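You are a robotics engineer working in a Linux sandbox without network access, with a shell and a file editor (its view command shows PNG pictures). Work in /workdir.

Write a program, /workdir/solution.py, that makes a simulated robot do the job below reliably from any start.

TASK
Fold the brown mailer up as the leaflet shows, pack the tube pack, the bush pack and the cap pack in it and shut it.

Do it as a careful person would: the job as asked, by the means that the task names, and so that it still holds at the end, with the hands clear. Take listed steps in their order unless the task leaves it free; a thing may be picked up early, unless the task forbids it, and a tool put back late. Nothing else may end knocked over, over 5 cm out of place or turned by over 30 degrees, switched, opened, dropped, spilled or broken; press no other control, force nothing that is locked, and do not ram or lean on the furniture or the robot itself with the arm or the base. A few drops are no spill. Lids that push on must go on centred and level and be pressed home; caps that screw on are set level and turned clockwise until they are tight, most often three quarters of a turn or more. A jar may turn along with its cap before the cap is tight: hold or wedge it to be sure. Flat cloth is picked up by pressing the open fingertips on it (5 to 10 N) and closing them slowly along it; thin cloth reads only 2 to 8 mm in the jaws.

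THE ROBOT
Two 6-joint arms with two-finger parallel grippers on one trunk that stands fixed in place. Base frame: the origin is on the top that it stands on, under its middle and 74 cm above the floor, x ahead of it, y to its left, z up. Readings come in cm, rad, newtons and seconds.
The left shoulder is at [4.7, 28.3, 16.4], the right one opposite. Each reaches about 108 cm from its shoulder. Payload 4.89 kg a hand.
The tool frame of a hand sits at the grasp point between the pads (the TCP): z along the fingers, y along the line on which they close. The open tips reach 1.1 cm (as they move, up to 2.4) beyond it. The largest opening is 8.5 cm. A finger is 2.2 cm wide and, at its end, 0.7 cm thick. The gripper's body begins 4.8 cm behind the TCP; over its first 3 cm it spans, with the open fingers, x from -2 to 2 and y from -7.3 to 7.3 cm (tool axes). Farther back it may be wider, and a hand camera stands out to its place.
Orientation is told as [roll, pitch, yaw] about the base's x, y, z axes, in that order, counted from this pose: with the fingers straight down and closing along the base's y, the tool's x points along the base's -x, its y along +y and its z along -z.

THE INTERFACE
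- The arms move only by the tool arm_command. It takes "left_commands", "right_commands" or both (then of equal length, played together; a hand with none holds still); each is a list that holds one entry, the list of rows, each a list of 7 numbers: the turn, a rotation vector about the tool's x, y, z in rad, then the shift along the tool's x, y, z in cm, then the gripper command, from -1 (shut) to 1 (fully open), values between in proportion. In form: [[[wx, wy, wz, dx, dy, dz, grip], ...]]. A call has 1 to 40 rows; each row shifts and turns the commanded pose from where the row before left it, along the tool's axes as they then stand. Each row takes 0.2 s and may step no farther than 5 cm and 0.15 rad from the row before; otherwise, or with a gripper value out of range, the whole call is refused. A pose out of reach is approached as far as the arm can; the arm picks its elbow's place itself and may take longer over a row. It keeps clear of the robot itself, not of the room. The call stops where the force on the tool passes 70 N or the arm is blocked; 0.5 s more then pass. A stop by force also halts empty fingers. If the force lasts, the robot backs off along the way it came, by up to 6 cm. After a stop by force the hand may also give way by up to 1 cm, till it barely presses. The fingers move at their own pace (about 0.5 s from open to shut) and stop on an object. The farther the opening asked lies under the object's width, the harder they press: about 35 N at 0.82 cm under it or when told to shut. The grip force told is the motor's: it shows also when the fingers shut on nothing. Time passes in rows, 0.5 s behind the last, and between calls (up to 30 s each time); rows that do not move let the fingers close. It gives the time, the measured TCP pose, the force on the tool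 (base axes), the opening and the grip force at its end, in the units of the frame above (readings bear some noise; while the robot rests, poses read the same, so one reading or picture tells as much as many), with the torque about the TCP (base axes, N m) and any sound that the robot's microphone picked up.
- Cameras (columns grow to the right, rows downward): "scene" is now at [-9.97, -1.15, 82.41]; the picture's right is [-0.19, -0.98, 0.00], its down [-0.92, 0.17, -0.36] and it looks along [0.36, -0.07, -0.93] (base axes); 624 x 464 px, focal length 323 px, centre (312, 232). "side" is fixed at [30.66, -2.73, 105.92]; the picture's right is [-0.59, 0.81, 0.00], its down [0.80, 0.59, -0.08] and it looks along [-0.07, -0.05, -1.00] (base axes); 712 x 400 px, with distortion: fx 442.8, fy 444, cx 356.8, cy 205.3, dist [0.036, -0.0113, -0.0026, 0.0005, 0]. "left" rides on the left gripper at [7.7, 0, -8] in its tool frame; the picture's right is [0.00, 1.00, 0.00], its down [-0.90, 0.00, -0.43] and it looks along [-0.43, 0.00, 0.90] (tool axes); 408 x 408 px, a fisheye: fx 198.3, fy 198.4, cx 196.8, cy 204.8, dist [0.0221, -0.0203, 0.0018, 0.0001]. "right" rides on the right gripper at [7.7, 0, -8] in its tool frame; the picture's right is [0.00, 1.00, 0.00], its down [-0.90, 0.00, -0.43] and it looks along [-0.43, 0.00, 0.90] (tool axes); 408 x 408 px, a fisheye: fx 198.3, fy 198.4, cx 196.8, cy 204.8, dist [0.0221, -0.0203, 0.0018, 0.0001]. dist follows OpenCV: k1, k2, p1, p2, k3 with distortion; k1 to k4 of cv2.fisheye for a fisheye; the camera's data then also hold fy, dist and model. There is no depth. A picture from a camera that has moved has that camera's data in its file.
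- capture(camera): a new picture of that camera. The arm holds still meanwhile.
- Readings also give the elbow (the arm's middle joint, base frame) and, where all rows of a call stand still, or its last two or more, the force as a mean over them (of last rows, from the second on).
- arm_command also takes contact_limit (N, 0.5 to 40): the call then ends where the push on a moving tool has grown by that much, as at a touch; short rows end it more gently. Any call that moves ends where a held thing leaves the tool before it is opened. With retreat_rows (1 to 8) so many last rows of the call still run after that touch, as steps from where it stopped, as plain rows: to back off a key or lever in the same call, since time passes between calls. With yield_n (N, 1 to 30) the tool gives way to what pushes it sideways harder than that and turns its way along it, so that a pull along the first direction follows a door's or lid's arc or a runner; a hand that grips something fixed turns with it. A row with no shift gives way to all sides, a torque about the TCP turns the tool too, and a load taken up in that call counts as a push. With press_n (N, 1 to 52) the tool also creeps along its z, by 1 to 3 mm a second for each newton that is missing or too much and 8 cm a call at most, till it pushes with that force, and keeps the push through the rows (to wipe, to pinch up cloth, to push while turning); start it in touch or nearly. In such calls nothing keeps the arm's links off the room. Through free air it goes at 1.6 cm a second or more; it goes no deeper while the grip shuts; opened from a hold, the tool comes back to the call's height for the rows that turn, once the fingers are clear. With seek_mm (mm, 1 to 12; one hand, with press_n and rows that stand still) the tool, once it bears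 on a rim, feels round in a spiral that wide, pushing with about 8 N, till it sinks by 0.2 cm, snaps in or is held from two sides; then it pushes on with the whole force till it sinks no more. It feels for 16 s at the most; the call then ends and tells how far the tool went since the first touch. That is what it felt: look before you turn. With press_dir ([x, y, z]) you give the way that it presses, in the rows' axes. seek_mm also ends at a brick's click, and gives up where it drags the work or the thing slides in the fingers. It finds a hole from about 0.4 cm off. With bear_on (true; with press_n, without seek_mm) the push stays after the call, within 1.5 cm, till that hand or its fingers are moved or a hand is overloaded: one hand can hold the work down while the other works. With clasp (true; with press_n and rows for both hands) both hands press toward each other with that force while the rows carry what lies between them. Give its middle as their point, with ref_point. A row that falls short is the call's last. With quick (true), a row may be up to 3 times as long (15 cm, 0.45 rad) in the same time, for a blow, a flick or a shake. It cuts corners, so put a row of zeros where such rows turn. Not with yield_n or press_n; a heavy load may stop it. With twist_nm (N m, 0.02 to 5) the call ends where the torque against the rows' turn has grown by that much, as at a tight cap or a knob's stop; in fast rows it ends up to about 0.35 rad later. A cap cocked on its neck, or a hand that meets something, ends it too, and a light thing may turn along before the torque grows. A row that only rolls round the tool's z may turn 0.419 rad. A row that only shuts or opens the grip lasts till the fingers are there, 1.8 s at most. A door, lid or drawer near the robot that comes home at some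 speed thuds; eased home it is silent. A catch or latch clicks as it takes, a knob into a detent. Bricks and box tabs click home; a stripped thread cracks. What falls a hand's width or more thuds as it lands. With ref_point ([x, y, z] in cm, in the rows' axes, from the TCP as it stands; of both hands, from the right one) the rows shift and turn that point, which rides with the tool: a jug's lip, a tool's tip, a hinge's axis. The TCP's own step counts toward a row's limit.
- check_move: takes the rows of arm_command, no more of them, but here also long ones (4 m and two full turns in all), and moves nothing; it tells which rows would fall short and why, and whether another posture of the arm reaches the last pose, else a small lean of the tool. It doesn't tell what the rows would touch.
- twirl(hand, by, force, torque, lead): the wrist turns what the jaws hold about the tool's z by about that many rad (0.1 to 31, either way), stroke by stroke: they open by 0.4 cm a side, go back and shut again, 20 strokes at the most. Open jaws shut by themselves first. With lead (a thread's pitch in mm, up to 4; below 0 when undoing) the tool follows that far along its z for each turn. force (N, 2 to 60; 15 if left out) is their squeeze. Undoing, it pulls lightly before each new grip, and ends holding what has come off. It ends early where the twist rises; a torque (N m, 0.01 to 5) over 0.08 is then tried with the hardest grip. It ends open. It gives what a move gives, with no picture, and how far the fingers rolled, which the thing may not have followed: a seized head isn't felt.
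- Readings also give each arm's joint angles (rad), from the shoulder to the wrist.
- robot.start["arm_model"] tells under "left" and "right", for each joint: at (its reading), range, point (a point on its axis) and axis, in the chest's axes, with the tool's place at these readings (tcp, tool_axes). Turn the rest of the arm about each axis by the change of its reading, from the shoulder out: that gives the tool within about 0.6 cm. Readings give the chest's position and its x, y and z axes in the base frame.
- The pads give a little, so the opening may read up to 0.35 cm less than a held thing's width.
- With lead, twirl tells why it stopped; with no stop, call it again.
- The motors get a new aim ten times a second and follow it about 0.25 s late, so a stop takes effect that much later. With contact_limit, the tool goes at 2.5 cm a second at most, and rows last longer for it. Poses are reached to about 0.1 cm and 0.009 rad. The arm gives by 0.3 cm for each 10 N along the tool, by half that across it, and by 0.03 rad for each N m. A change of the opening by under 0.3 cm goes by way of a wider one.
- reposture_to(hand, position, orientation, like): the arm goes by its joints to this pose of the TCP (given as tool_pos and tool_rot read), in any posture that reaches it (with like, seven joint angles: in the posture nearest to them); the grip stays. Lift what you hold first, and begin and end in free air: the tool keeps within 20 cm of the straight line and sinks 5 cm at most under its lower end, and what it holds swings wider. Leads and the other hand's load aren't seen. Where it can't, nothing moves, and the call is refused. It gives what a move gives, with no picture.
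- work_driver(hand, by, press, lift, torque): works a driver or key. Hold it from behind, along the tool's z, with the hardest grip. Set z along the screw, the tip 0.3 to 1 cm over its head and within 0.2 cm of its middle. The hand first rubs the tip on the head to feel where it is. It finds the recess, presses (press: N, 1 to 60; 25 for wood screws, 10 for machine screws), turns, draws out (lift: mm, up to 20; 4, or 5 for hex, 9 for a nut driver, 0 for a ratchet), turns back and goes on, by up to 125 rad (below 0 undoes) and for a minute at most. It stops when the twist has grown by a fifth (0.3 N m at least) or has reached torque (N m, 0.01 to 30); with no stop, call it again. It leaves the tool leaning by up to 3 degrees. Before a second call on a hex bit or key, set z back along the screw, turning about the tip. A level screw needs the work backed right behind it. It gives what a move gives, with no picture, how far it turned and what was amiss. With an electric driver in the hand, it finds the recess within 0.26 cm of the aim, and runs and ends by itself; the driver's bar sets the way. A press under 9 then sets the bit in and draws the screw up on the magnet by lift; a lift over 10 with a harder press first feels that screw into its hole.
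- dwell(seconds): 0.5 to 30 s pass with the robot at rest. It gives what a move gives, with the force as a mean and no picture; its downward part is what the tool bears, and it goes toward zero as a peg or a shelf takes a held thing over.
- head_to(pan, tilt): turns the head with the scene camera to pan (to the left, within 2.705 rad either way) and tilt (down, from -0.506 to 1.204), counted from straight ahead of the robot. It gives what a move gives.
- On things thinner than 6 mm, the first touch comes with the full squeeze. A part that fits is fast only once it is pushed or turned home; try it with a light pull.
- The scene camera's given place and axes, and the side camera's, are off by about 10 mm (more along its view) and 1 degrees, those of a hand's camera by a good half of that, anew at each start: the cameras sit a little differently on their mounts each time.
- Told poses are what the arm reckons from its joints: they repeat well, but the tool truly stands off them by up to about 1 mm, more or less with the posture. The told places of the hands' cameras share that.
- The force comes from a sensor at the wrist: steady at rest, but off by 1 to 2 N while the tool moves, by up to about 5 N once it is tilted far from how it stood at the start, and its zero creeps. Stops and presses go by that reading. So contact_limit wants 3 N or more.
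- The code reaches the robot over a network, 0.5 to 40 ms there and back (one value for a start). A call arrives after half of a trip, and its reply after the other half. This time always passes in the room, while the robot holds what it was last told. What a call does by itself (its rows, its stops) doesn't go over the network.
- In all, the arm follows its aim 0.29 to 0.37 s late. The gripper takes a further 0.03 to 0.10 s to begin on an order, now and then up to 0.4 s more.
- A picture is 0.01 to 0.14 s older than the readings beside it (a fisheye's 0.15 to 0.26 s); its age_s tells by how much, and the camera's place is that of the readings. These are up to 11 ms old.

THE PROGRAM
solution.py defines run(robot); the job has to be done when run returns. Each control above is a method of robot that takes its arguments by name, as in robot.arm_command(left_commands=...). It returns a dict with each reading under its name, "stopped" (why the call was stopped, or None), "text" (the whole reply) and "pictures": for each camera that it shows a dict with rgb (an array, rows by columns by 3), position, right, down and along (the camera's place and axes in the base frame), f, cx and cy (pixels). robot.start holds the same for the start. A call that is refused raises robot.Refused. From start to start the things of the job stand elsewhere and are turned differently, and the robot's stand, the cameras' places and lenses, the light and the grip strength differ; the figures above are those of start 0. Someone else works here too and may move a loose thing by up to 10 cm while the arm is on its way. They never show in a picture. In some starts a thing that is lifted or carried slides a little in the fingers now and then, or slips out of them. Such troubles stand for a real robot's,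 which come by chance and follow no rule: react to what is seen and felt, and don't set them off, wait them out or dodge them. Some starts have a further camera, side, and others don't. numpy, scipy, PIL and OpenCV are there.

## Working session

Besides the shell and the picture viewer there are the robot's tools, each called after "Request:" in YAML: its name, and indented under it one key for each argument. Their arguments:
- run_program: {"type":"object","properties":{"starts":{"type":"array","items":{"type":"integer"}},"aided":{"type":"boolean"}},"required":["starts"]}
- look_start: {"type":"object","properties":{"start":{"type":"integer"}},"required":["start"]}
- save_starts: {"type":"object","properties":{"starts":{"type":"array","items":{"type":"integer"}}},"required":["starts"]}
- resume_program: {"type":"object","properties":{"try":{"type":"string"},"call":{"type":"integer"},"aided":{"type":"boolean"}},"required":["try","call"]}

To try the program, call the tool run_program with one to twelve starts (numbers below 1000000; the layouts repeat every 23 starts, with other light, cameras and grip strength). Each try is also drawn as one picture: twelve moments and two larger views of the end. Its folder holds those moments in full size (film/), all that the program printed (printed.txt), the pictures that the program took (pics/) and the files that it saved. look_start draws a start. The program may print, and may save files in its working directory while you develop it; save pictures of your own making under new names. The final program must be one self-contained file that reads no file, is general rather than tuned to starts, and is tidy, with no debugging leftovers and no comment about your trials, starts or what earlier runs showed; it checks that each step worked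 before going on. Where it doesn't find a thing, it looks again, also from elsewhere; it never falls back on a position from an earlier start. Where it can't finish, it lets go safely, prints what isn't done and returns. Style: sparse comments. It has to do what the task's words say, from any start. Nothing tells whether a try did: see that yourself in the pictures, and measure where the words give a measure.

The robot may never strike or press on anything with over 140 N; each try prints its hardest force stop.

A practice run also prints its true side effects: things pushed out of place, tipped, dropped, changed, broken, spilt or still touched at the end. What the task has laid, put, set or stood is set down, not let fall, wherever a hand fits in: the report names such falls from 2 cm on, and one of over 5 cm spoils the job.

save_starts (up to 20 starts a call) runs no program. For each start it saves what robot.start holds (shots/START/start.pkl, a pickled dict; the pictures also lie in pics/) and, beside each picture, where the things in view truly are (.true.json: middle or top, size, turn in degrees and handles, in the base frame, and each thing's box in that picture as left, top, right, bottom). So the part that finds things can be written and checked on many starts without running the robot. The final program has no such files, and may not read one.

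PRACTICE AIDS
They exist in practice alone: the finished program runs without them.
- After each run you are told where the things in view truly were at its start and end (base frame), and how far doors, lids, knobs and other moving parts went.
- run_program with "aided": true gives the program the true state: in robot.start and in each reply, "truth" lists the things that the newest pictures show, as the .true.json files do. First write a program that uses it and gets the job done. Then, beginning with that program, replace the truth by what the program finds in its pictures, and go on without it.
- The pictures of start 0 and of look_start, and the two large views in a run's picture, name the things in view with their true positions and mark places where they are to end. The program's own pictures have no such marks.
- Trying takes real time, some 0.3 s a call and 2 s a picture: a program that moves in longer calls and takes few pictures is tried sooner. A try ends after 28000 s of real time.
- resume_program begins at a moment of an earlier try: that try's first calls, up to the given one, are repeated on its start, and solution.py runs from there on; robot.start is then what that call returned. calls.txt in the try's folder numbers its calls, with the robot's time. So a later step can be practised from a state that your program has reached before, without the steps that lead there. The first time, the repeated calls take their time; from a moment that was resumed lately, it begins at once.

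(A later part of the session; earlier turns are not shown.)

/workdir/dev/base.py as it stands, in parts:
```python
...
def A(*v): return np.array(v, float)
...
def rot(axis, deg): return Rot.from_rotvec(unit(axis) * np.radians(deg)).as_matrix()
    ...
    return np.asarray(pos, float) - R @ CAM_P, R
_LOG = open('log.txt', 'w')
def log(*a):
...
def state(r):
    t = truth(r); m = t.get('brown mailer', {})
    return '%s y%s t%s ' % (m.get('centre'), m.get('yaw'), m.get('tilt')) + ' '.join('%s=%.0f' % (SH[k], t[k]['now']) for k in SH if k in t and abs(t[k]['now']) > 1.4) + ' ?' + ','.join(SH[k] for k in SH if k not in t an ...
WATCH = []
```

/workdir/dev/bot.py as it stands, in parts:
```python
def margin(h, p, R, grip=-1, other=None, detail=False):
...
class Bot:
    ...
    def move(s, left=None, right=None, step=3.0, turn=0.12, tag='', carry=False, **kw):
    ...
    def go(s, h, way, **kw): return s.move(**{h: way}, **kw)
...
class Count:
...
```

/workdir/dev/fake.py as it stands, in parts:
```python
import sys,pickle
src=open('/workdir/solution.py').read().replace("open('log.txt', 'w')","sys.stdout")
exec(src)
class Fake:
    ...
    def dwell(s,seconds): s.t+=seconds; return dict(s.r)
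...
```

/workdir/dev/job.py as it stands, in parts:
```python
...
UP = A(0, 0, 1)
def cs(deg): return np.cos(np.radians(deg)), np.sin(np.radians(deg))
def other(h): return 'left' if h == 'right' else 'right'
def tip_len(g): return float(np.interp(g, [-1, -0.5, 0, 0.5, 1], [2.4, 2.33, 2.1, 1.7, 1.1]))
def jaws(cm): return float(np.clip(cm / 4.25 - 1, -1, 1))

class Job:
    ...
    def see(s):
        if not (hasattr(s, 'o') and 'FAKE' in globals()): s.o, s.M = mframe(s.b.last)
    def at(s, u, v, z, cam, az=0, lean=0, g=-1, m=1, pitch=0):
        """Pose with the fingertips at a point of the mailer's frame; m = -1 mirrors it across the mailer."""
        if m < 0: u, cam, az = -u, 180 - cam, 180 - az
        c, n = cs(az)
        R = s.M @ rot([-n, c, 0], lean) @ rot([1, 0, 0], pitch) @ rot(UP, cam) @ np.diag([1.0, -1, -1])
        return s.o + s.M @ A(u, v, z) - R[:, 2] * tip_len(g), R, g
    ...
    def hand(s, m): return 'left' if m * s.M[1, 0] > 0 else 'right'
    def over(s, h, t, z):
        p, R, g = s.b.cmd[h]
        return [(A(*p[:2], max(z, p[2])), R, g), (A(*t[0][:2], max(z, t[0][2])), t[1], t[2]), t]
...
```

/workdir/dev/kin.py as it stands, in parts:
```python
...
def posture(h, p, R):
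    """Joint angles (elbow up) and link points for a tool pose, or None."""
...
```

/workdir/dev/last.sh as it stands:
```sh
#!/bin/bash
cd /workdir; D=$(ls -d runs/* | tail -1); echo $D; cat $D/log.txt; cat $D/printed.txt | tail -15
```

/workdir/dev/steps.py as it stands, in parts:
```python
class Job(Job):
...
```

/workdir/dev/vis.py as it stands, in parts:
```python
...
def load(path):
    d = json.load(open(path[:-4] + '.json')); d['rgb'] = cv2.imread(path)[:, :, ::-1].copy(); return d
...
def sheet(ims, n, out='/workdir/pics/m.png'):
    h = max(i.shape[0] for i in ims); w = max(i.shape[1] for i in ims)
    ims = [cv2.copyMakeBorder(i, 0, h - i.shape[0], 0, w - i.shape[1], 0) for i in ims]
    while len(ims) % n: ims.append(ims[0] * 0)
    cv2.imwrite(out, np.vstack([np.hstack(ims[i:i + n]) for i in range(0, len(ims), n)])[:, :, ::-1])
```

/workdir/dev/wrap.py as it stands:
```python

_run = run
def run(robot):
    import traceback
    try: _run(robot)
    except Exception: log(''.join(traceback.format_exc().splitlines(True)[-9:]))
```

```bash
cd /workdir/dev; ./last.sh | cut -c1-260
```

```text
runs/039_start10
#1 lid off r e[ 0.01 -0.03 -0.01] z29.39 op0.00 FL 0.7 -0.9 0.1 FR 0.4 -0.8 0.4  [26.2, -0.5, 0.2] y91.0 t0 FW=86 BW=90 lFE=87 lBE=70 rO=90 rT=88 rI=91 ?lO,lT,lI
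#2 pinch l e[-0.06  0.05 -0.1 ] z5.16 op0.95 FL 0.7 -1.0 -0.5 FR 0.8 -0.8 0.2  [26.2, -0.5, 0.2] y91.0 t0 FW=86 BW=90 lFE=87 lBE=70 rO=90 rT=88 rI=92 ?lO,lT,lI
#3 drag l e[ 0.02  0.03 -0.06] z5.20 op0.95 FL 0.2 -0.7 -0.3 FR 0.7 -0.7 0.7  [29.6, 0.0, 0.2] y90.0 t0 FW=86 BW=90 lFE=87 lBE=70 rO=90 rT=88 rI=92 ?lO,lT,lI
#4  r e[-0.05  0.02  0.03] z3.63 op0.00 FL 0.5 -0.9 -0.4 FR 0.3 -0.3 1.6  [29.6, 0.0, 0.2] y90.0 t0 FW=86 BW=90 lFE=87 lBE=70 rO=90 rT=88 rI=92 ?
#5  r e[-0.01  0.01  0.02] z3.42 op0.00 FL 0.4 -0.5 -0.4 FR 0.7 -0.4 1.4  [29.6, 0.0, 0.2] y90.0 t0 FW=86 BW=90 lFE=87 lBE=70 rO=90 rT=88 rI=92 ?
#6 top r e[-0.03  0.01  0.2 ] z2.65 op0.00 FL 0.4 -0.8 -0.4 FR -1.4 -1.1 6.5  [29.6, 0.0, 0.2] y90.0 t0 FW=86 BW=90 lFE=87 lBE=70 rO=90 rT=88 rI=92 ?
#7  r e[-0.06  0.02  0.  ] z3.10 op0.00 FL 0.6 -0.8 -0.3 FR 0.8 -0.2 1.3  [29.6, 0.0, 0.2] y90.0 t0 FW=86 BW=90 lBE=70 rO=90 rT=88 rI=92 ?lFE
#8 edge r e[-0.03 -0.22  0.06] z2.41 op0.00 FL 0.5 7.9 0.3 FR 0.1 -10.2 1.9  [29.6, 0.3, 0.2] y90.0 t0 FW=86 BW=90 lBE=70 rO=90 rT=88 rI=92 ?lFE
#9 lift r e[0.03 0.09 0.26] z8.77 op0.00 FL 0.5 2.2 -0.2 FR 1.4 -1.2 8.0  [29.6, 0.1, 0.2] y90.0 t0 FW=86 lFE=87 lBE=70 lT=4 lI=94 rO=90 rT=88 rI=92 ?BW
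#10 over r e[ 0.11 -0.24  0.32] z5.40 op0.00 SHORT r3 FL 0.9 16.2 -0.6 FR 3.2 -17.7 12.2  [28.9, 0.6, 0.2] y86.0 t0 FW=86 lFE=87 lBE=70 lT=8 lI=137 rO=90 rT=88 rI=93 lW=24 ?BW
#11 back r e[-0.04  0.02  0.01] z2.86 op0.00 FL 0.7 -0.1 -0.3 FR 0.7 -1.3 0.7  [29.5, 0.0, 0.2] y90.0 t0 FW=86 BW=86 lFE=87 lBE=70 lT=2 lI=83 rO=90 rT=88 rI=93 ?
#12 edge r e[ 0.03 -0.12  0.06] z2.41 op0.00 FL 0.4 4.2 -0.4 FR 1.3 -5.7 1.0  [29.5, 0.2, 0.2] y90.0 t0 FW=86 BW=86 lFE=87 lBE=70 lT=3 lI=92 rO=90 rT=88 rI=93 ?
#13 lift r e[ 0.02 -0.12  0.07] z7.18 op0.00 FL 1.2 3.9 -0.3 FR 0.7 -5.3 2.6  [29.5, 0.2, 0.2] y90.0 t0 FW=86 lFE=87 lBE=79 lO=42 lT=2 lI=71 rO=90 rT=87 rI=93 lW=7 ?BW
#14 lift r e[ 0.03 -0.03  0.01] z8.98 op0.00 FL 0.3 3.1 -0.1 FR 0.4 -5.2 0.6  [29.6, 0.1, 0.2] y90.0 t0 FW=86 lFE=90 lBE=90 lO=90 lT=2 lI=71 rO=90 rT=87 rI=93 lW=7 ?BW
#15 off r e[-0.07  0.03  0.01] z14.03 op0.00 FL 1.0 -0.3 -0.2 FR 0.5 -0.9 0.9  [29.6, 0.0, 0.2] y90.0 t0 FW=86 BW=84 lBE=79 lO=42 lT=2 lI=70 rO=90 rT=87 rI=93 lW=7 ?lFE
#16  r e[-0.01  0.04  0.04] z10.05 op7.51 FL 0.6 -0.9 -0.3 FR -0.5 -0.7 0.6  [29.6, 0.0, 0.2] y90.0 t0 FW=86 BW=84 lBE=79 lO=41 lT=2 lI=70 rO=90 rT=87 rI=93 lW=7 ?lFE
#17 push r e[ 0.01 -0.    0.01] z7.21 op7.51 FL 0.3 -0.7 -0.4 FR -0.6 -2.2 1.4  [29.6, 0.0, 0.2] y90.0 t0 FW=86 lFE=87 lBE=82 lO=52 lT=4 lI=101 rO=90 rT=87 rI=93 lW=7 ?BW
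#18 up r e[ 0.01 -0.02  0.06] z8.69 op4.62 FL 0.7 1.9 -0.3 FR -0.4 -4.4 0.5  [29.6, 0.1, 0.2] y90.0 t0 FW=86 lFE=90 lBE=90 lO=90 lT=2 lI=82 rO=90 rT=87 rI=93 lW=7 ?BW
   STOP stopped in row 6 (right hand): the held thing left the tool; the commanded pose is now the measured one
#20 down r e[-0.04 -0.01  0.04] z7.25 op3.67 FL 0.7 -1.0 -0.1 FR -1.5 -2.0 1.5  [29.5, 0.1, 0.2] y90.0 t0 BW=84 lFE=89 lBE=89 lO=89 lT=6 lI=122 rO=90 rT=87 rI=93 lW=7 ?FW
#21 down r e[0.03 0.02 0.07] z6.22 op2.28 FL 0.6 -3.6 0.1 FR -0.2 1.2 2.6  [29.6, 0.0, 0.2] y90.0 t0 BW=84 lFE=90 lBE=90 lO=90 lT=17 lI=136 rO=90 rT=87 rI=94 lW=7 ?FW
#22 in r e[0.06 0.04 0.1 ] z4.69 op0.95 FL 1.2 -1.8 0.0 FR 0.2 0.7 5.7  [29.6, 0.1, 0.2] y90.0 t0 BW=84 lFE=90 lBE=90 lO=90 lT=58 lI=121 rO=90 rT=87 rI=94 lW=7 ?FW
   STOP stopped in row 4 (right hand): the held thing left the tool; the commanded pose is now the measured one
#24 press 0.5 r e[0.13 0.03 0.24] z3.63 op0.95 FL 0.5 -1.3 -0.1 FR -0.1 -2.7 8.0  [29.6, 0.1, 0.2] y90.0 t0 BW=84 lFE=90 lBE=90 lO=90 lT=60 lI=120 rO=90 rT=87 rI=94 lW=7 ?FW
#25 press 0 r e[0.13 0.02 0.52] z3.41 op0.92 FL 0.8 -1.3 -0.2 FR -2.3 -3.7 15.3  [29.6, 0.1, 0.2] y90.0 t0 BW=84 lFE=90 lBE=90 lO=90 lT=74 lI=106 rO=90 rT=87 rI=94 lW=7 ?FW
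#26 press -0.4 r e[0.19 0.02 0.76] z3.25 op0.92 SHORT r1 FL 1.5 -0.9 -0.1 FR -4.7 -3.1 26.3  [29.6, 0.1, 0.2] y90.0 t0 BW=84 lFE=90 lBE=90 lO=90 lT=84 lI=96 rO=90 rT=87 rI=94 lW=7 ?FW heard: click, click
#27 open r e[0.06 0.   0.01] z4.53 op2.52 FL 1.0 -0.4 -0.3 FR -0.5 -1.4 -0.4  [29.5, 0.1, 0.2] y90.0 t0 BW=84 lFE=90 lBE=90 lO=90 lT=84 lI=96 rO=90 rT=87 rI=94 lW=7 ?FW
```

View /workdir/runs/039_start10/film.png

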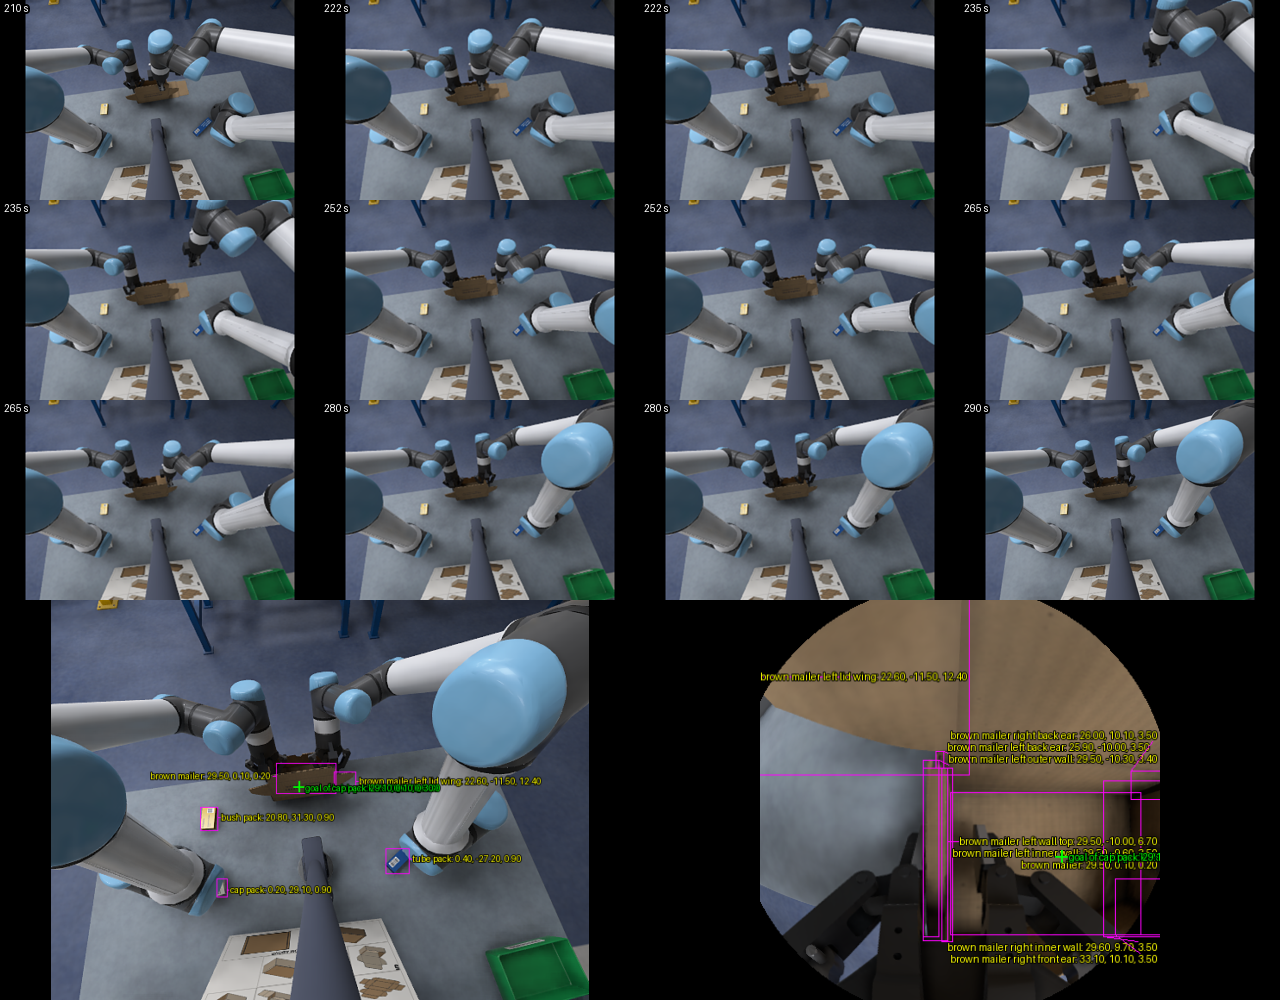

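```bash
cd /workdir/dev; cat > t_lid.py <<'EOF'
import sys
exec(open('base.py').read().replace("open('log.txt', 'w')","sys.stdout")); exec(open('kin.py').read()); exec(open('bot.py').read()); exec(open('job.py').read()); exec(open('steps.py').read())
s=Job.__new__(Job)
def mirror(m): return np.diag([m,1,1.])
def wing(m,phi,th,alpha,gap=0.5,l=7,d=3):
    L=rot([1,0,0],th); W=L@rot(UP,-m*phi)
    p=A(0,5.9,6.65)+L@A(m*9.2,0,l)+W@A(m*d,0,0)
    c,n=cs(alpha); z=-W@A(m*c,0,n); x=W@A(-m*n,0,c)
    R=s.M@np.column_stack([x,np.cross(z,x),z]); g=jaws(gap)
    return s.o+s.M@p-R[:,2]*tip_len(g),R,g
for X in (27,29.5,32):
    s.o,s.M=A(X,0,0),rot(UP,90)
    print('X',X)
    H=s.at(10,0,3,90,pitch=20)
    for cam in (0,180):
        print(' tuck cam',cam,[ (psi,round(margin('right',*s.at(-4,5.9-2.4*cs(psi)[1],18.1+2.4*cs(psi)[0],cam,pitch=psi),other=H),1)) for psi in (0,30,60,90,110,125)])
    for al in (45,60):
        for phi,th in ((0,0),(30,0),(60,0),(97,0),(97,25),(97,50)):
            a,b=wing(1,phi,th,al),wing(-1,phi,th,al)
            d=margin('left',*a,other=b,detail=True); k=min(d,key=d.get) if isinstance(d,dict) else ''
            print('  wing',al,phi,th,k,d[k] if k else d, np.round(posture('left',*a[:2])[0],2) if k else '')
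EOF
python3 t_lid.py
```

```text
X 27
 tuck cam 0 [(0, np.float64(6.7)), (30, np.float64(3.1)), (60, np.float64(0.2)), (90, np.float64(0.9)), (110, np.float64(0.9)), (125, np.float64(-4.2))]
 tuck cam 180 [(0, np.float64(7.5)), (30, np.float64(8.0)), (60, np.float64(5.5)), (90, np.float64(6.2)), (110, np.float64(2.8)), (125, np.float64(-4.2))]
  wing 45 0 0 hand 0.1 [-0.17 -1.    2.7   1.54  0.8   1.33]
  wing 45 30 0 hand 6.9 [ 0.02 -0.42  2.48  1.61  0.9   0.91]
  wing 45 60 0 lim 12.7 [ 0.23 -0.08  2.2   1.49  1.06  0.59]
  wing 45 97 0 other 3.7 [0.5  0.18 1.89 1.33 1.31 0.28]
  wing 45 97 25 other 3.7 [0.43 0.52 1.69 1.   1.26 0.06]
  wing 45 97 50 table 1.2 [ 0.4   0.85  1.51  0.7   1.25 -0.12]
  wing 60 0 0 lim 4.0 [ 0.19 -0.77  2.63  1.97  1.06  1.79]
  wing 60 30 0 lim 7.6 [ 0.21 -0.46  2.45  1.81  1.07  1.21]
  wing 60 60 0 lim 11.8 [ 0.34 -0.2   2.24  1.69  1.18  0.79]
  wing 60 97 0 other 4.3 [0.55 0.02 2.01 1.55 1.36 0.37]
  wing 60 97 25 other 4.3 [0.44 0.34 1.8  1.22 1.27 0.15]
  wing 60 97 50 other 4.3 [ 0.4   0.69  1.61  0.91  1.24 -0.03]
X 29.5
 tuck cam 0 [(0, np.float64(6.4)), (30, np.float64(3.0)), (60, np.float64(0.2)), (90, np.float64(0.9)), (110, np.float64(0.9)), (125, np.float64(-4.2))]
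 tuck cam 180 [(0, np.float64(7.4)), (30, np.float64(8.0)), (60, np.float64(5.6)), (90, np.float64(6.2)), (110, np.float64(2.7)), (125, np.float64(-4.2))]
  wing 45 0 0 wrist 2.3 [-0.14 -0.84  2.69  1.71  0.8   1.37]
  wing 45 30 0 lim 7.9 [ 0.02 -0.34  2.44  1.64  0.9   0.91]
  wing 45 60 0 fore 12.9 [ 0.22 -0.03  2.15  1.49  1.07  0.58]
  wing 45 97 0 other 3.7 [0.48 0.22 1.84 1.31 1.32 0.26]
  wing 45 97 25 other 3.7 [0.41 0.56 1.62 0.97 1.27 0.06]
  wing 45 97 50 table 1.2 [ 0.39  0.89  1.43  0.66  1.27 -0.12]
  wing 60 0 0 lim 4.5 [ 0.16 -0.68  2.61  2.02  1.05  1.76]
  wing 60 30 0 lim 8.3 [ 0.19 -0.39  2.42  1.84  1.08  1.19]
  wing 60 60 0 fore 12.2 [ 0.32 -0.15  2.2   1.69  1.19  0.77]
  wing 60 97 0 other 4.3 [0.52 0.06 1.97 1.54 1.38 0.35]
  wing 60 97 25 other 4.3 [0.42 0.39 1.74 1.2  1.29 0.14]
  wing 60 97 50 other 4.3 [ 0.38  0.72  1.54  0.87  1.26 -0.04]
X 32
 tuck cam 0 [(0, np.float64(6.1)), (30, np.float64(2.9)), (60, np.float64(0.2)), (90, np.float64(0.9)), (110, np.float64(0.9)), (125, np.float64(-4.2))]
 tuck cam 180 [(0, np.float64(7.4)), (30, np.float64(8.0)), (60, np.float64(5.6)), (90, np.float64(6.2)), (110, np.float64(2.7)), (125, np.float64(-4.2))]
  wing 45 0 0 lim 3.2 [-0.12 -0.7   2.67  1.84  0.79  1.4 ]
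  wing 45 30 0 lim 8.9 [ 0.02 -0.26  2.39  1.67  0.9   0.9 ]
  wing 45 60 0 fore 12.9 [0.21 0.03 2.09 1.48 1.08 0.57]
  wing 45 97 0 other 3.7 [0.46 0.26 1.79 1.29 1.34 0.24]
  wing 45 97 25 other 3.7 [0.39 0.6  1.55 0.94 1.29 0.05]
  wing 45 97 50 table 1.2 [ 0.37  0.93  1.35  0.62  1.29 -0.12]
  wing 60 0 0 lim 5.1 [ 0.15 -0.59  2.58  2.07  1.05  1.74]
  wing 60 30 0 lim 9.2 [ 0.18 -0.32  2.37  1.86  1.08  1.18]
  wing 60 60 0 fore 12.1 [ 0.3  -0.09  2.15  1.69  1.19  0.75]
  wing 60 97 0 other 4.3 [0.49 0.1  1.92 1.53 1.39 0.33]
  wing 60 97 25 other 4.3 [0.4  0.43 1.68 1.17 1.3  0.13]
  wing 60 97 50 other 4.3 [ 0.36  0.76  1.46  0.84  1.27 -0.04]
```

```bash
cd /workdir/dev; cat >> steps.py <<'EOF'

    def tuck(s, m, top=120):
        b = s.b; w = s.hand(m)
        def P(psi, gap=0.5, r=2.4, dv=0):
            c, n = cs(psi - 6)
            return s.at(4, 7.8 - r * n + dv, 18 + r * c, 0, g=jaws(gap), m=m, pitch=psi - 6)
        b.go(w, s.over(w, P(6, 8.5, 8), 27) + [P(6, 8.5)], step=5, turn=0.145)
        b.go(w, [P(6, 4), P(0, 1.5), P(0), P(0)], tag='pinch')
        b.go(w, [P(a) for a in range(8, 57, 8)], turn=0.145, tag='56')
        b.go(w, [P(a) for a in range(64, top + 1, 8)], turn=0.145, tag='top')
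        b.r.dwell(seconds=3)
        b.go(w, [P(a) for a in range(top, 63, -8)] + [P(64, 2.5), P(64, 2.5), P(64, 2.5, 9)], turn=0.145, tag='off')

    def wing(s, m, phi, th, gap=0.5, back=0, dv=0, alpha=48):
        L = rot([1, 0, 0], th); W = L @ rot(UP, -m * phi); c, n = cs(alpha)
        z, x = -W @ A(m * c, 0, n), W @ A(-m * n, 0, c)
        p = A(0, 5.9 + dv, 6.65) + L @ A(m * 9.2, 0, 7) + W @ A(m * 2.6, 0, 0) - z * (back + tip_len(jaws(gap)))
        return s.o + s.M @ p, s.M @ np.column_stack([x, np.cross(z, x), z]), jaws(gap)

    def wings(s, top=52):
        b = s.b
        def both(way, **kw): b.move(**{s.hand(m): [s.wing(m, *x) for x in way] for m in (1, -1)}, **kw)
        b.move(**{s.hand(m): s.over(s.hand(m), s.wing(m, 0, 0, 6, 6, 0.7), 22) for m in (1, -1)}, step=5, turn=0.145)
        both([(0, 0, 6, 0, 0.7), (0, 0, 3, 0, 0.5), (0, 0, 1.5), (0, 0), (0, 0)], tag='pinch')
        both([(a, 0) for a in range(8, 50, 8)], turn=0.145, tag='48')
        both([(a, 0) for a in range(56, 101, 11)], turn=0.145, tag='100')
        both([(97, 0, 0)] * 3, tag='squeeze')
        both([(97, t, 0) for t in range(5, 26, 5)], tag='25')
        both([(95, t, 0) for t in range(30, top, 5)] + [(92, top, 0)], tag='top')
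        b.r.dwell(seconds=2)
        both([(92, top, 2)] * 3 + [(92, top, 2, 7)], tag='off')
        b.move(**{s.hand(m): [s.at(20, -16, 20, 90, m=m, pitch=50)] for m in (1, -1)}, step=5, turn=0.145, tag='away')
EOF
cat > e3.py <<'EOF'
def run(robot):
    j = s = Job(Count(robot)); b = j.b; WATCH[:] = ['BW','LID','TK','lW','rW']
    if 'FAKE' in globals():
        s.o, s.M = A(29.5, 0, 0), rot(UP, 90); b.move(right=[s.at(-10,2.5,2.6,90,pitch=33)], left=[s.at(10,0,3,90,pitch=20)])
    b.cmd['left'] = (*b.cmd['left'][:2], -1)
    b.go('right', [s.at(-10.5, -3, 10, 90, pitch=33, g=jaws(2.5))])
    s.tuck(-1)
    W = lambda g, v=0, z=3: s.at(10, v, z, 90, g=g, pitch=20)
    b.move(left=[W(-0.4), W(-0.4), W(-0.4, -4, 10)], right=[s.at(-16, -8, 24, 180, pitch=30)], step=5, turn=0.145, tag='free')
    s.see()
    s.wings()
    b.r.dwell(seconds=3); b.go('left', [b.cmd['left']])
EOF
sed -i "s/^SH = /SH = /; s/if k in t and abs(t\[k\]\['now'\]) > 1.4)/if k in t and abs(t[k]['now']) > 1.4 and (not WATCH or SH[k] in WATCH))/" base.py
./mk.sh base.py kin.py bot.py job.py steps.py e3.py wrap.py; python3 fake.py 10; tail -1 ../runs/039_start10/calls.txt
```

```text
start 10 time 47
115 289.5 s arm_command
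```

Request:
resume_program:
  try: "039_start10"
  call: 115
  aided: true

```text
start 10: the program ran to its end; ended at 339 s after 20 calls; force stops 0; side effects: none; picture: runs/040_start10/film.png
truly, at the start (base frame, cm): brown mailer middle [15.6, -1.0, 0.2], turned 70.0 degrees; tube pack middle [0.4, -27.2, 0.9], turned 123.0 degrees; brown mailer inside top [15.2, -0.9, 0.3], turned 70.0 degrees; bush pack middle [20.8, 31.3, 0.9], turned -6.0 degrees; cap pack middle [0.2, 29.1, 0.9], turned 9.0 degrees; brown mailer right front ear middle [28.4, 7.7, 0.2], turned to -0.0 degrees (shut 90.0, open 0.0); brown mailer front wall middle [24.2, -4.2, 0.2], turned to 0.0 degrees (shut 90.0, open 0.0); brown mailer right outer wall middle [20.3, 11.7, 0.2], turned to -0.0 degrees (shut 90.0, open 0.0); brown mailer right wall top middle [21.6, 15.1, 0.2], turned to 0.0 degrees (shut 90.0, open 0.0); brown mailer right inner wall middle [22.8, 18.4, 0.2], turned to 0.0 degrees (shut 90.0, open 0.0); brown mailer left front ear middle [19.7, -16.0, 0.2], turned to -0.0 degrees (shut 90.0, open 0.0); brown mailer right back ear middle [11.5, 14.0, 0.2], turned to 0.0 degrees (shut 90.0, open 0.0)
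truly, at the end (base frame, cm): brown mailer middle [30.1, 0.1, 0.2], turned 89.0 degrees; tube pack middle [0.4, -27.2, 0.9], turned 123.0 degrees; brown mailer inside top [29.7, 0.1, 0.3], turned 89.0 degrees; bush pack middle [20.8, 31.3, 0.9], turned -6.0 degrees; cap pack middle [0.2, 29.1, 0.9], turned 9.0 degrees; brown mailer right lid wing middle [28.6, 9.6, 10.7], turned to 83.4 degrees (shut 90.0, open 0.0); brown mailer left lid wing middle [28.3, -9.4, 10.8], turned to 82.7 degrees (shut 90.0, open 0.0); brown mailer right wall top middle [30.3, 10.1, 6.7], turned to 85.5 degrees (shut 90.0, open 0.0); brown mailer left front ear middle [33.5, -10.0, 3.5], turned to 89.5 degrees (shut 90.0, open 0.0); brown mailer left wall top middle [30.0, -10.0, 6.7], turned to 83.5 degrees (shut 90.0, open 0.0); brown mailer tuck flap middle [31.7, 0.0, 16.7], turned to 67.9 degrees (shut 90.0, open 0.0); brown mailer right outer wall middle [30.3, 10.4, 3.4], turned to 89.5 degrees (shut 90.0, open 0.0); brown mailer left outer wall middle [30.0, -10.3, 3.4], turned to 89.5 degrees (shut 90.0, open 0.0); brown mailer right inner wall middle [30.2, 9.7, 3.5], turned to 93.9 degrees (shut 90.0, open 0.0); brown mailer left inner wall middle [30.0, -9.6, 3.5], turned to 95.8 degrees (shut 90.0, open 0.0); brown mailer front wall middle [36.2, 0.0, 3.4], turned to 85.8 degrees (shut 90.0, open 0.0)
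truly, parts that move: brown mailer right front ear turns from 90 (shut) to 0 (open) degrees: -0 at the start, -0 to -0 on the way, -0 at the end; brown mailer front wall turns from 90 (shut) to 0 (open) degrees: 0 at the start, 0 to 85.9 on the way, 85.8 at the end; brown mailer right outer wall turns from 90 (shut) to 0 (open) degrees: -0 at the start, -0 to 90.4 on the way, 89.5 at the end; brown mailer right wall top turns from 90 (shut) to 0 (open) degrees: 0 at the start, 0 to 88.4 on the way, 85.5 at the end; brown mailer right inner wall turns from 90 (shut) to 0 (open) degrees: 0 at the start, 0 to 93.9 on the way, 93.9 at the end; brown mailer left front ear turns from 90 (shut) to 0 (open) degrees: -0 at the start, -0 to 90.1 on the way, 89.5 at the end; brown mailer right back ear turns from 90 (shut) to 0 (open) degrees: 0 at the start, 0 to 0 on the way, 0 at the end; brown mailer tuck flap turns from 90 (shut) to 0 (open) degrees: -1.3 at the start, -1.3 to 119.7 on the way, 67.9 at the end
```

```bash
cd /workdir/dev; ./last.sh | cut -c1-260
```

```text
runs/040_start10
#1  r e[-0.08 -0.05  0.1 ] z12.02 op2.52 FL 0.8 -0.2 -0.2 FR -1.0 -0.8 -0.4  [29.6, 0.1, 0.2] y90.0 t0 lW=7 ?BW,LID,TK
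#2  r e[-0.07  0.08  0.04] z21.54 op8.53 FL 0.6 -0.3 -0.2 FR 0.7 -0.7 0.8  [29.6, 0.1, 0.2] y90.0 t0 BW=84 lW=7 ?
#3 pinch r e[-0.12  0.05 -0.04] z22.72 op0.48 FL 0.5 0.1 -0.3 FR 0.7 -0.8 1.0  [29.6, 0.1, 0.2] y90.0 t0 BW=84 lW=7 ?
#4 56 r e[0.03 0.1  0.06] z21.13 op0.31 FL -1.5 -1.8 -0.4 FR 0.7 -1.1 0.9  [29.4, 0.1, 0.2] y89.0 t0 BW=84 TK=54 lW=7 ?
#5 top r e[ 0.01  0.08 -0.  ] z16.05 op0.31 FL -1.1 -2.0 -0.7 FR 0.9 -0.8 0.8  [29.5, 0.0, 0.2] y90.0 t0 BW=84 TK=120 lW=7 ?
#7 off r e[-0.09  0.04  0.01] z23.99 op2.48 FL 0.9 -1.0 -0.4 FR -1.5 -2.1 -0.4  [29.5, 0.1, 0.2] y90.0 t0 BW=84 TK=68 lW=7 ?
#8 free l e[0.02 0.04 0.06] z12.21 op2.52 r e[-0.11  0.    0.05] z26.13 op0.00 FL 1.0 -0.8 -0.3 FR -0.6 -0.8 0.0  [29.5, 0.0, 0.2] y90.0 t0 BW=84 TK=68 lW=7 ?
#9  l e[0.01 0.05 0.01] z19.43 op6.05 r e[-0.12  0.06  0.04] z19.46 op6.09 FL 0.5 -0.3 1.9 FR 0.4 -0.4 1.4  [29.5, 0.0, 0.2] y90.0 t0 TK=68 lW=7 ?BW
#10 pinch l e[-0.01  0.03 -0.  ] z15.42 op0.51 r e[-0.09  0.06 -0.04] z15.38 op0.41 FL 0.7 0.1 1.9 FR 0.6 -1.3 1.6  [30.3, 0.0, 0.2] y89.0 t0 LID=3 TK=68 lW=2 ?BW
#11 48 l e[ 0.01  0.02 -0.02] z15.40 op0.44 r e[-0.08 -0.03 -0.01] z15.41 op0.31 FL 0.7 1.3 0.6 FR -0.9 -3.5 1.0  [30.3, -0.1, 0.2] y89.0 t0 LID=5 TK=68 lW=48 rW=44 ?BW
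#12 100 l e[-0.1   0.05  0.04] z15.46 op0.51 r e[-0.15 -0.04  0.04] z15.46 op0.31 FL 0.4 0.6 0.2 FR -0.4 -3.2 -0.5  [30.4, -0.1, 0.2] y89.0 t0 LID=4 TK=68 lW=101 rW=97 ?BW
#13 squeeze l e[-0.02  0.08 -0.  ] z15.43 op0.31 r e[-0.09  0.01 -0.  ] z15.43 op0.31 FL 0.0 1.1 0.5 FR -1.2 -3.7 -0.8  [30.4, -0.2, 0.2] y89.0 t0 LID=4 TK=68 lW=98 rW=95 ?BW
#14 25 l e[0.03 0.04 0.16] z13.01 op0.31 r e[-0.1  -0.02  0.04] z12.89 op0.31 FL 0.7 0.3 7.7 FR -0.7 -4.5 1.4  [30.3, -0.1, 0.2] y89.0 t0 LID=28 TK=68 lW=98 rW=96 ?BW
#15 top l e[-0.06  0.05  0.22] z8.97 op0.31 r e[-0.07 -0.01  0.03] z8.78 op0.27 FL -0.7 -0.3 12.0 FR -0.5 -1.4 -0.4  [30.2, 0.0, 0.3] y89.0 t1 TK=68 lW=92 rW=91 ?BW,LID
#17 off l e[-0.1   0.1  -0.09] z8.17 op2.01 r e[-0.15 -0.08  0.01] z8.27 op2.01 FL -1.7 0.4 1.9 FR -1.9 -1.5 -0.9  [30.1, 0.1, 0.2] y89.0 t0 lW=83 rW=83 ?BW,LID,TK
#18 away l e[-0.13  0.13 -0.01] z21.53 op0.00 r e[-0.22  0.    0.11] z21.65 op0.00 FL 0.2 -0.9 0.0 FR -1.0 -1.4 -0.2  [30.1, 0.1, 0.2] y89.0 t0 TK=68 lW=83 rW=83 ?BW,LID
   resync right
#20  l e[-0.12  0.14 -0.02] z21.52 op0.00 FL 0.6 -0.5 0.3 FR -1.6 -1.4 -0.5  [30.1, 0.1, 0.2] y89.0 t0 TK=68 lW=83 rW=83 ?BW,LID
```

View /workdir/runs/040_start10/film.png

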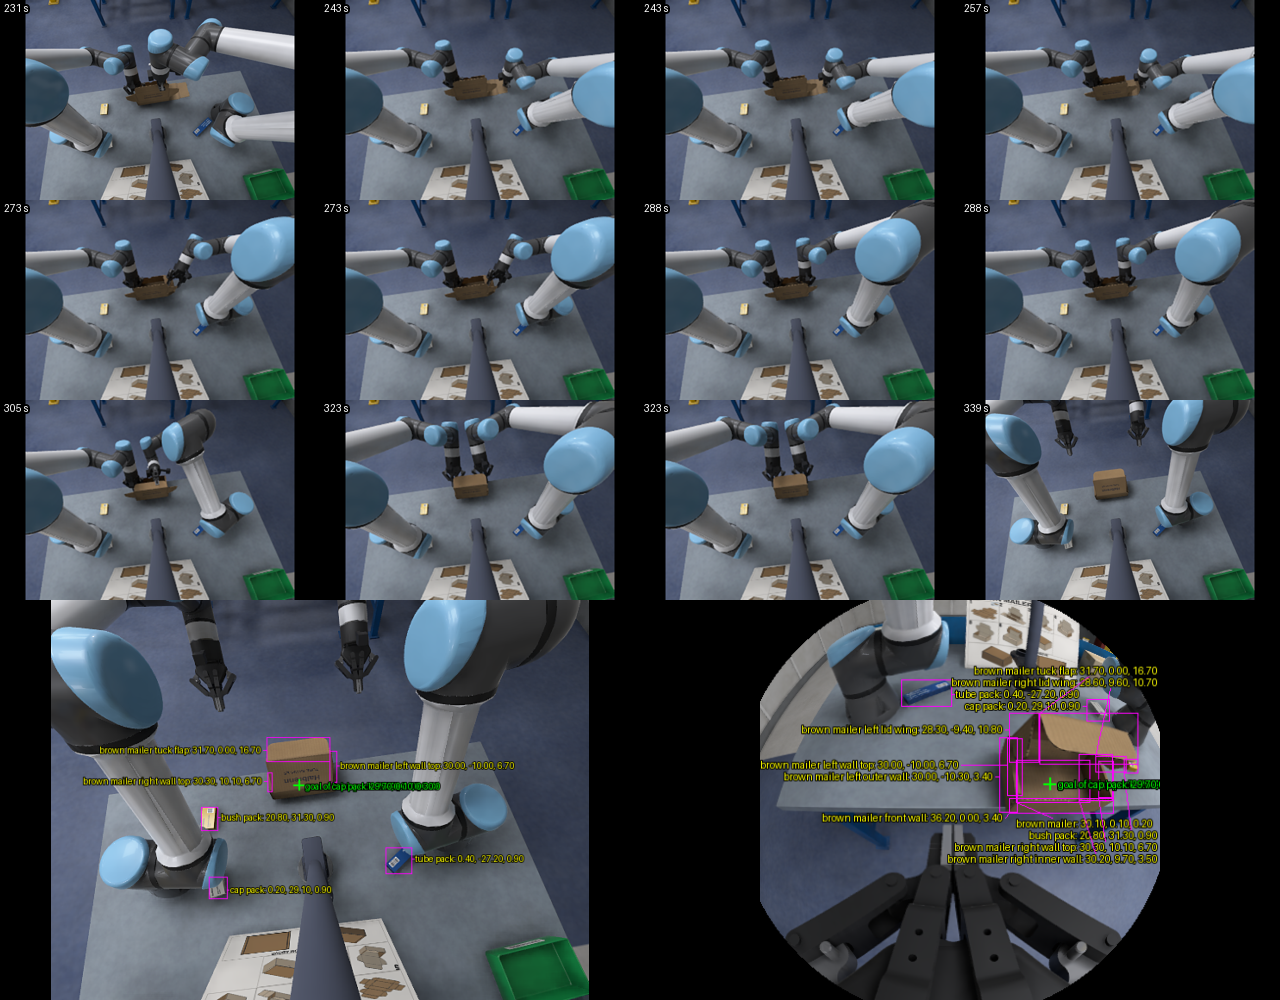

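```bash
cd /workdir/dev; cat >> steps.py <<'EOF'

    def shut(s, m):
        b = s.b; w = s.hand(m); h = other(w)
        def S(th, psi, extra=0, back=0, a=4.0):
            d = lambda x: A(-cs(x)[1], cs(x)[0])
            pitch = th + psi / 2 - 90; c = A(6.3, 6.65) + 11.47 * d(th)
            v, z = c + (back - a * cs(psi / 2)[1]) * d(pitch)
            return s.at(2, v, z, 0, g=jaws(2 * a * cs(psi / 2)[0] + 0.3 + extra), m=m, pitch=pitch)
        B = lambda v, z: s.at(-6, v, z, 180, 140, 30, m=m)
        b.move(**{w: s.over(w, S(27, 68, 1.5, 4), 24) + [S(27, 68, 1.5)], h: s.over(h, B(9, 4), 22) + [B(7.3, 3)]}, step=5, turn=0.145)
        b.go(w, [S(30, 75), S(36, 88), S(45, 105)], step=1, turn=0.08, tag='45')
        b.go(w, [S(55, 110), S(61, 110), S(67, 108)], step=1, turn=0.08, tag='67')
        def L(th, gap, l=7.5):
            c, n = cs(th)
            return s.at(2, 6.3 - l * n + 0.15 * c - gap / 2, 6.65 + l * c + 0.15 * n + 0.15, 0, g=jaws(gap), m=m)
        b.go(w, [L(68, 6), L(70, 7.5)], step=1, turn=0.08, tag='70')
        b.go(w, [L(80, 7.5), L(90, 7.5)], step=0.5, tag='90')
        b.go(w, [L(94, 7.5)] * 2, step=0.2, tag='94')
        b.r.dwell(seconds=5)
        b.go(w, [L(88, 7.5), L(80, 7.5), L(60, 7.5)], step=0.4, tag='up')
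        b.move(**{w: [s.at(12, -8, 24, 0, m=m, g=1)], h: [B(10, 6), s.at(-20, 5, 22, 180, m=m)]}, tag='away')
EOF
cat > e3.py <<'EOF'
def run(robot):
    j = s = Job(Count(robot)); b = j.b; WATCH[:] = ['FW','BW','LID','TK','lW','rW']
    if 'FAKE' in globals():
        s.o, s.M = A(30, 0, 0), rot(UP, 90); b.move(**{s.hand(m): [s.at(20, -16, 20, 90, m=m, pitch=50)] for m in (1, -1)})
    s.shut(-1)
    b.r.dwell(seconds=10); b.go('left', [b.cmd['left']])
EOF
./mk.sh base.py kin.py bot.py job.py steps.py e3.py wrap.py; python3 fake.py 10; tail -1 ../runs/040_start10/calls.txt
```

```text
   margin  left 21 23 {'lim': 1.2, 'sing': 24.7, 'wrist': 0.0, 'hand': 13.9, 'fore': 7.8, 'post': 7.3, 'table': 9.0, 'other': 8.6}
   margin away left 1 15 {'lim': 1.3, 'sing': 24.3, 'wrist': 0.2, 'hand': 14.5, 'fore': 8.0, 'post': 8.1, 'table': 8.5, 'other': 11.7}
start 10 time 39
135 339.2 s arm_command
```

```bash
cd /workdir/dev; sed -i 's/B = lambda v, z: s.at(-6, v, z, 180, 140, 30, m=m)/B = lambda v, z: s.at(-7, v, z, 180, 100, 22, m=m)/' steps.py; ./mk.sh base.py kin.py bot.py job.py steps.py e3.py wrap.py; python3 fake.py 10
```

```text
start 10 time 39
```

Request:
resume_program:
  try: "040_start10"
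  call: 135
  aided: true

```text
start 10: the program ran to its end; ended at 378 s after 11 calls; force stops 0; side effects: none; picture: runs/041_start10/film.png
truly, at the start (base frame, cm): brown mailer middle [15.6, -1.0, 0.2], turned 70.0 degrees; tube pack middle [0.4, -27.2, 0.9], turned 123.0 degrees; brown mailer inside top [15.2, -0.9, 0.3], turned 70.0 degrees; bush pack middle [20.8, 31.3, 0.9], turned -6.0 degrees; cap pack middle [0.2, 29.1, 0.9], turned 9.0 degrees; brown mailer right front ear middle [28.4, 7.7, 0.2], turned to -0.0 degrees (shut 90.0, open 0.0); brown mailer front wall middle [24.2, -4.2, 0.2], turned to 0.0 degrees (shut 90.0, open 0.0); brown mailer right outer wall middle [20.3, 11.7, 0.2], turned to -0.0 degrees (shut 90.0, open 0.0); brown mailer right wall top middle [21.6, 15.1, 0.2], turned to 0.0 degrees (shut 90.0, open 0.0); brown mailer right inner wall middle [22.8, 18.4, 0.2], turned to 0.0 degrees (shut 90.0, open 0.0); brown mailer left front ear middle [19.7, -16.0, 0.2], turned to -0.0 degrees (shut 90.0, open 0.0); brown mailer right back ear middle [11.5, 14.0, 0.2], turned to 0.0 degrees (shut 90.0, open 0.0)
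truly, at the end (base frame, cm): brown mailer middle [30.4, -0.1, 0.2], turned 88.0 degrees; tube pack middle [0.4, -27.2, 0.9], turned 123.0 degrees; brown mailer inside top [30.0, -0.1, 0.3], turned 88.0 degrees; bush pack middle [20.8, 31.3, 0.9], turned -6.0 degrees; cap pack middle [0.2, 29.1, 0.9], turned 9.0 degrees; brown mailer left wall top middle [30.1, -10.1, 6.7], turned to 82.7 degrees (shut 90.0, open 0.0); brown mailer right wall top middle [30.7, 9.9, 6.7], turned to 84.4 degrees (shut 90.0, open 0.0); brown mailer left front ear middle [33.6, -10.2, 3.5], turned to 89.5 degrees (shut 90.0, open 0.0); brown mailer left lid wing middle [29.4, -9.3, 4.0], turned to 89.1 degrees (shut 90.0, open 0.0); brown mailer left inner wall middle [30.1, -9.7, 3.5], turned to 96.6 degrees (shut 90.0, open 0.0); brown mailer left outer wall middle [30.1, -10.5, 3.4], turned to 89.6 degrees (shut 90.0, open 0.0); brown mailer right back ear middle [27.3, 10.0, 3.4], turned to 89.5 degrees (shut 90.0, open 0.0); brown mailer right lid wing middle [30.1, 9.2, 4.0], turned to 88.3 degrees (shut 90.0, open 0.0); brown mailer lid middle [29.8, -0.1, 6.4], turned to 96.3 degrees (shut 90.0, open 0.0); brown mailer right outer wall middle [30.8, 10.2, 3.4], turned to 89.6 degrees (shut 90.0, open 0.0); brown mailer right inner wall middle [30.7, 9.6, 3.5], turned to 95.7 degrees (shut 90.0, open 0.0)
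truly, parts that move: brown mailer right front ear turns from 90 (shut) to 0 (open) degrees: -0 at the start, -0 to 89.6 on the way, 89.5 at the end; brown mailer front wall turns from 90 (shut) to 0 (open) degrees: 0 at the start, 0 to 85.9 on the way, 85.8 at the end; brown mailer right outer wall turns from 90 (shut) to 0 (open) degrees: -0 at the start, -0 to 90 on the way, 89.6 at the end; brown mailer right wall top turns from 90 (shut) to 0 (open) degrees: 0 at the start, 0 to 86.9 on the way, 84.4 at the end; brown mailer right inner wall turns from 90 (shut) to 0 (open) degrees: 0 at the start, 0 to 95.7 on the way, 95.7 at the end; brown mailer left front ear turns from 90 (shut) to 0 (open) degrees: -0 at the start, -0 to 89.5 on the way, 89.5 at the end; brown mailer right back ear turns from 90 (shut) to 0 (open) degrees: 0 at the start, 0 to 89.6 on the way, 89.5 at the end; brown mailer left inner wall turns from 90 (shut) to 0 (open) degrees: 95.8 at the start, 95.8 to 96.6 on the way, 96.6 at the end
```

```bash
cd /workdir/dev; ./last.sh | cut -c1-260
```

```text
runs/041_start10
#1  l e[ 0.06 -0.07 -0.01] z5.22 op0.00 r e[ 0.05  0.01 -0.04] z15.85 op8.43 FL -0.1 1.0 1.1 FR 1.8 0.7 0.8  [30.1, 0.1, 0.2] y89.0 t0 BW=86 LID=31 TK=68 lW=83 rW=83 ?FW
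#2 45 r e[ 0.05 -0.01  0.03] z13.55 op5.20 FL -1.6 0.3 1.3 FR 0.8 -1.5 3.3  [29.9, 0.0, 0.2] y89.0 t0 FW=86 BW=86 LID=52 TK=100 lW=88 rW=88 ?
#3 67 r e[0.02 0.01 0.03] z10.07 op5.13 FL -0.2 0.9 0.3 FR 0.0 -1.1 3.5  [29.9, 0.1, 0.2] y88.0 t0 FW=86 BW=86 LID=71 TK=103 lW=88 rW=88 ?
#4 70 r e[ 0.01 -0.03  0.08] z10.97 op7.55 FL -0.4 1.0 0.8 FR -0.6 -0.8 3.6  [30.4, -0.1, 0.2] y88.0 t0 FW=86 BW=86 LID=71 TK=95 lW=88 rW=88 ?
#5 90 r e[ 0.07 -0.03  0.07] z8.40 op7.55 FL -0.3 0.7 0.8 FR 0.9 -0.6 4.1  [30.4, -0.1, 0.2] y88.0 t0 FW=86 BW=86 LID=92 TK=86 rW=89 ?lW
#6 94 r e[ 0.08 -0.02  0.08] z7.89 op7.55 FL -0.5 0.5 0.8 FR 0.5 -2.1 4.8  [30.4, -0.1, 0.2] y88.0 t0 FW=86 BW=86 LID=96 TK=83 rW=88 ?lW
#8 up r e[ 0.08  0.04 -0.01] z12.05 op7.51 FL -0.1 0.8 1.0 FR 0.2 -1.0 0.1  [30.4, -0.1, 0.2] y88.0 t0 FW=86 BW=86 LID=96 TK=83 lW=89 rW=88 ?
#9 away l e[-0.01 -0.03 -0.01] z24.39 op0.00 r e[ 0.   -0.04 -0.05] z25.05 op8.53 FL 0.6 -0.5 0.3 FR 0.5 -0.4 0.6  [30.4, -0.1, 0.2] y88.0 t0 LID=96 lW=89 rW=88 ?FW,BW,TK
#11  l e[ 0.02 -0.04 -0.03] z24.37 op0.00 FL 0.1 -0.3 0.4 FR 0.3 -0.4 0.3  [30.4, -0.1, 0.2] y88.0 t0 LID=96 lW=89 rW=88 ?FW,BW,TK
```

```bash
cd /workdir/dev; python3 - <<'EOF'
from vis import *
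ims=[]
for n in list(range(25))+[32,46,55]:
    im=load(f'/workdir/shots/{n}/pics/000_scene.png')['rgb'] if glob.glob(f'/workdir/shots/{n}/pics/000_scene.png') else load(glob.glob(f'/workdir/shots/{n}/pics/*scene.png')[0])['rgb']
    im=cv2.resize(im,(312,232),interpolation=cv2.INTER_AREA); cv2.putText(im,str(n),(5,18),0,0.6,(255,255,0),2); ims.append(im)
sheet(ims,6)
EOF
ls /workdir/shots/1/pics; cat /workdir/shots/1/pics/*scene.json
```

```text
000_left.json
000_left.png
000_left.true.json
000_right.json
000_right.png
000_right.true.json
000_scene.json
000_scene.png
000_scene.true.json
000_side.json
000_side.png
000_side.true.json
{"position": [-9.98, -0.08, 82.33], "right": [-0.0127, -0.9999, 0.0], "down": [-0.9367, 0.0119, -0.3501], "along": [0.35, -0.0044, -0.9367], "f": 318.6, "cx": 312.0, "cy": 232.0, "age_s": 0.046}
```

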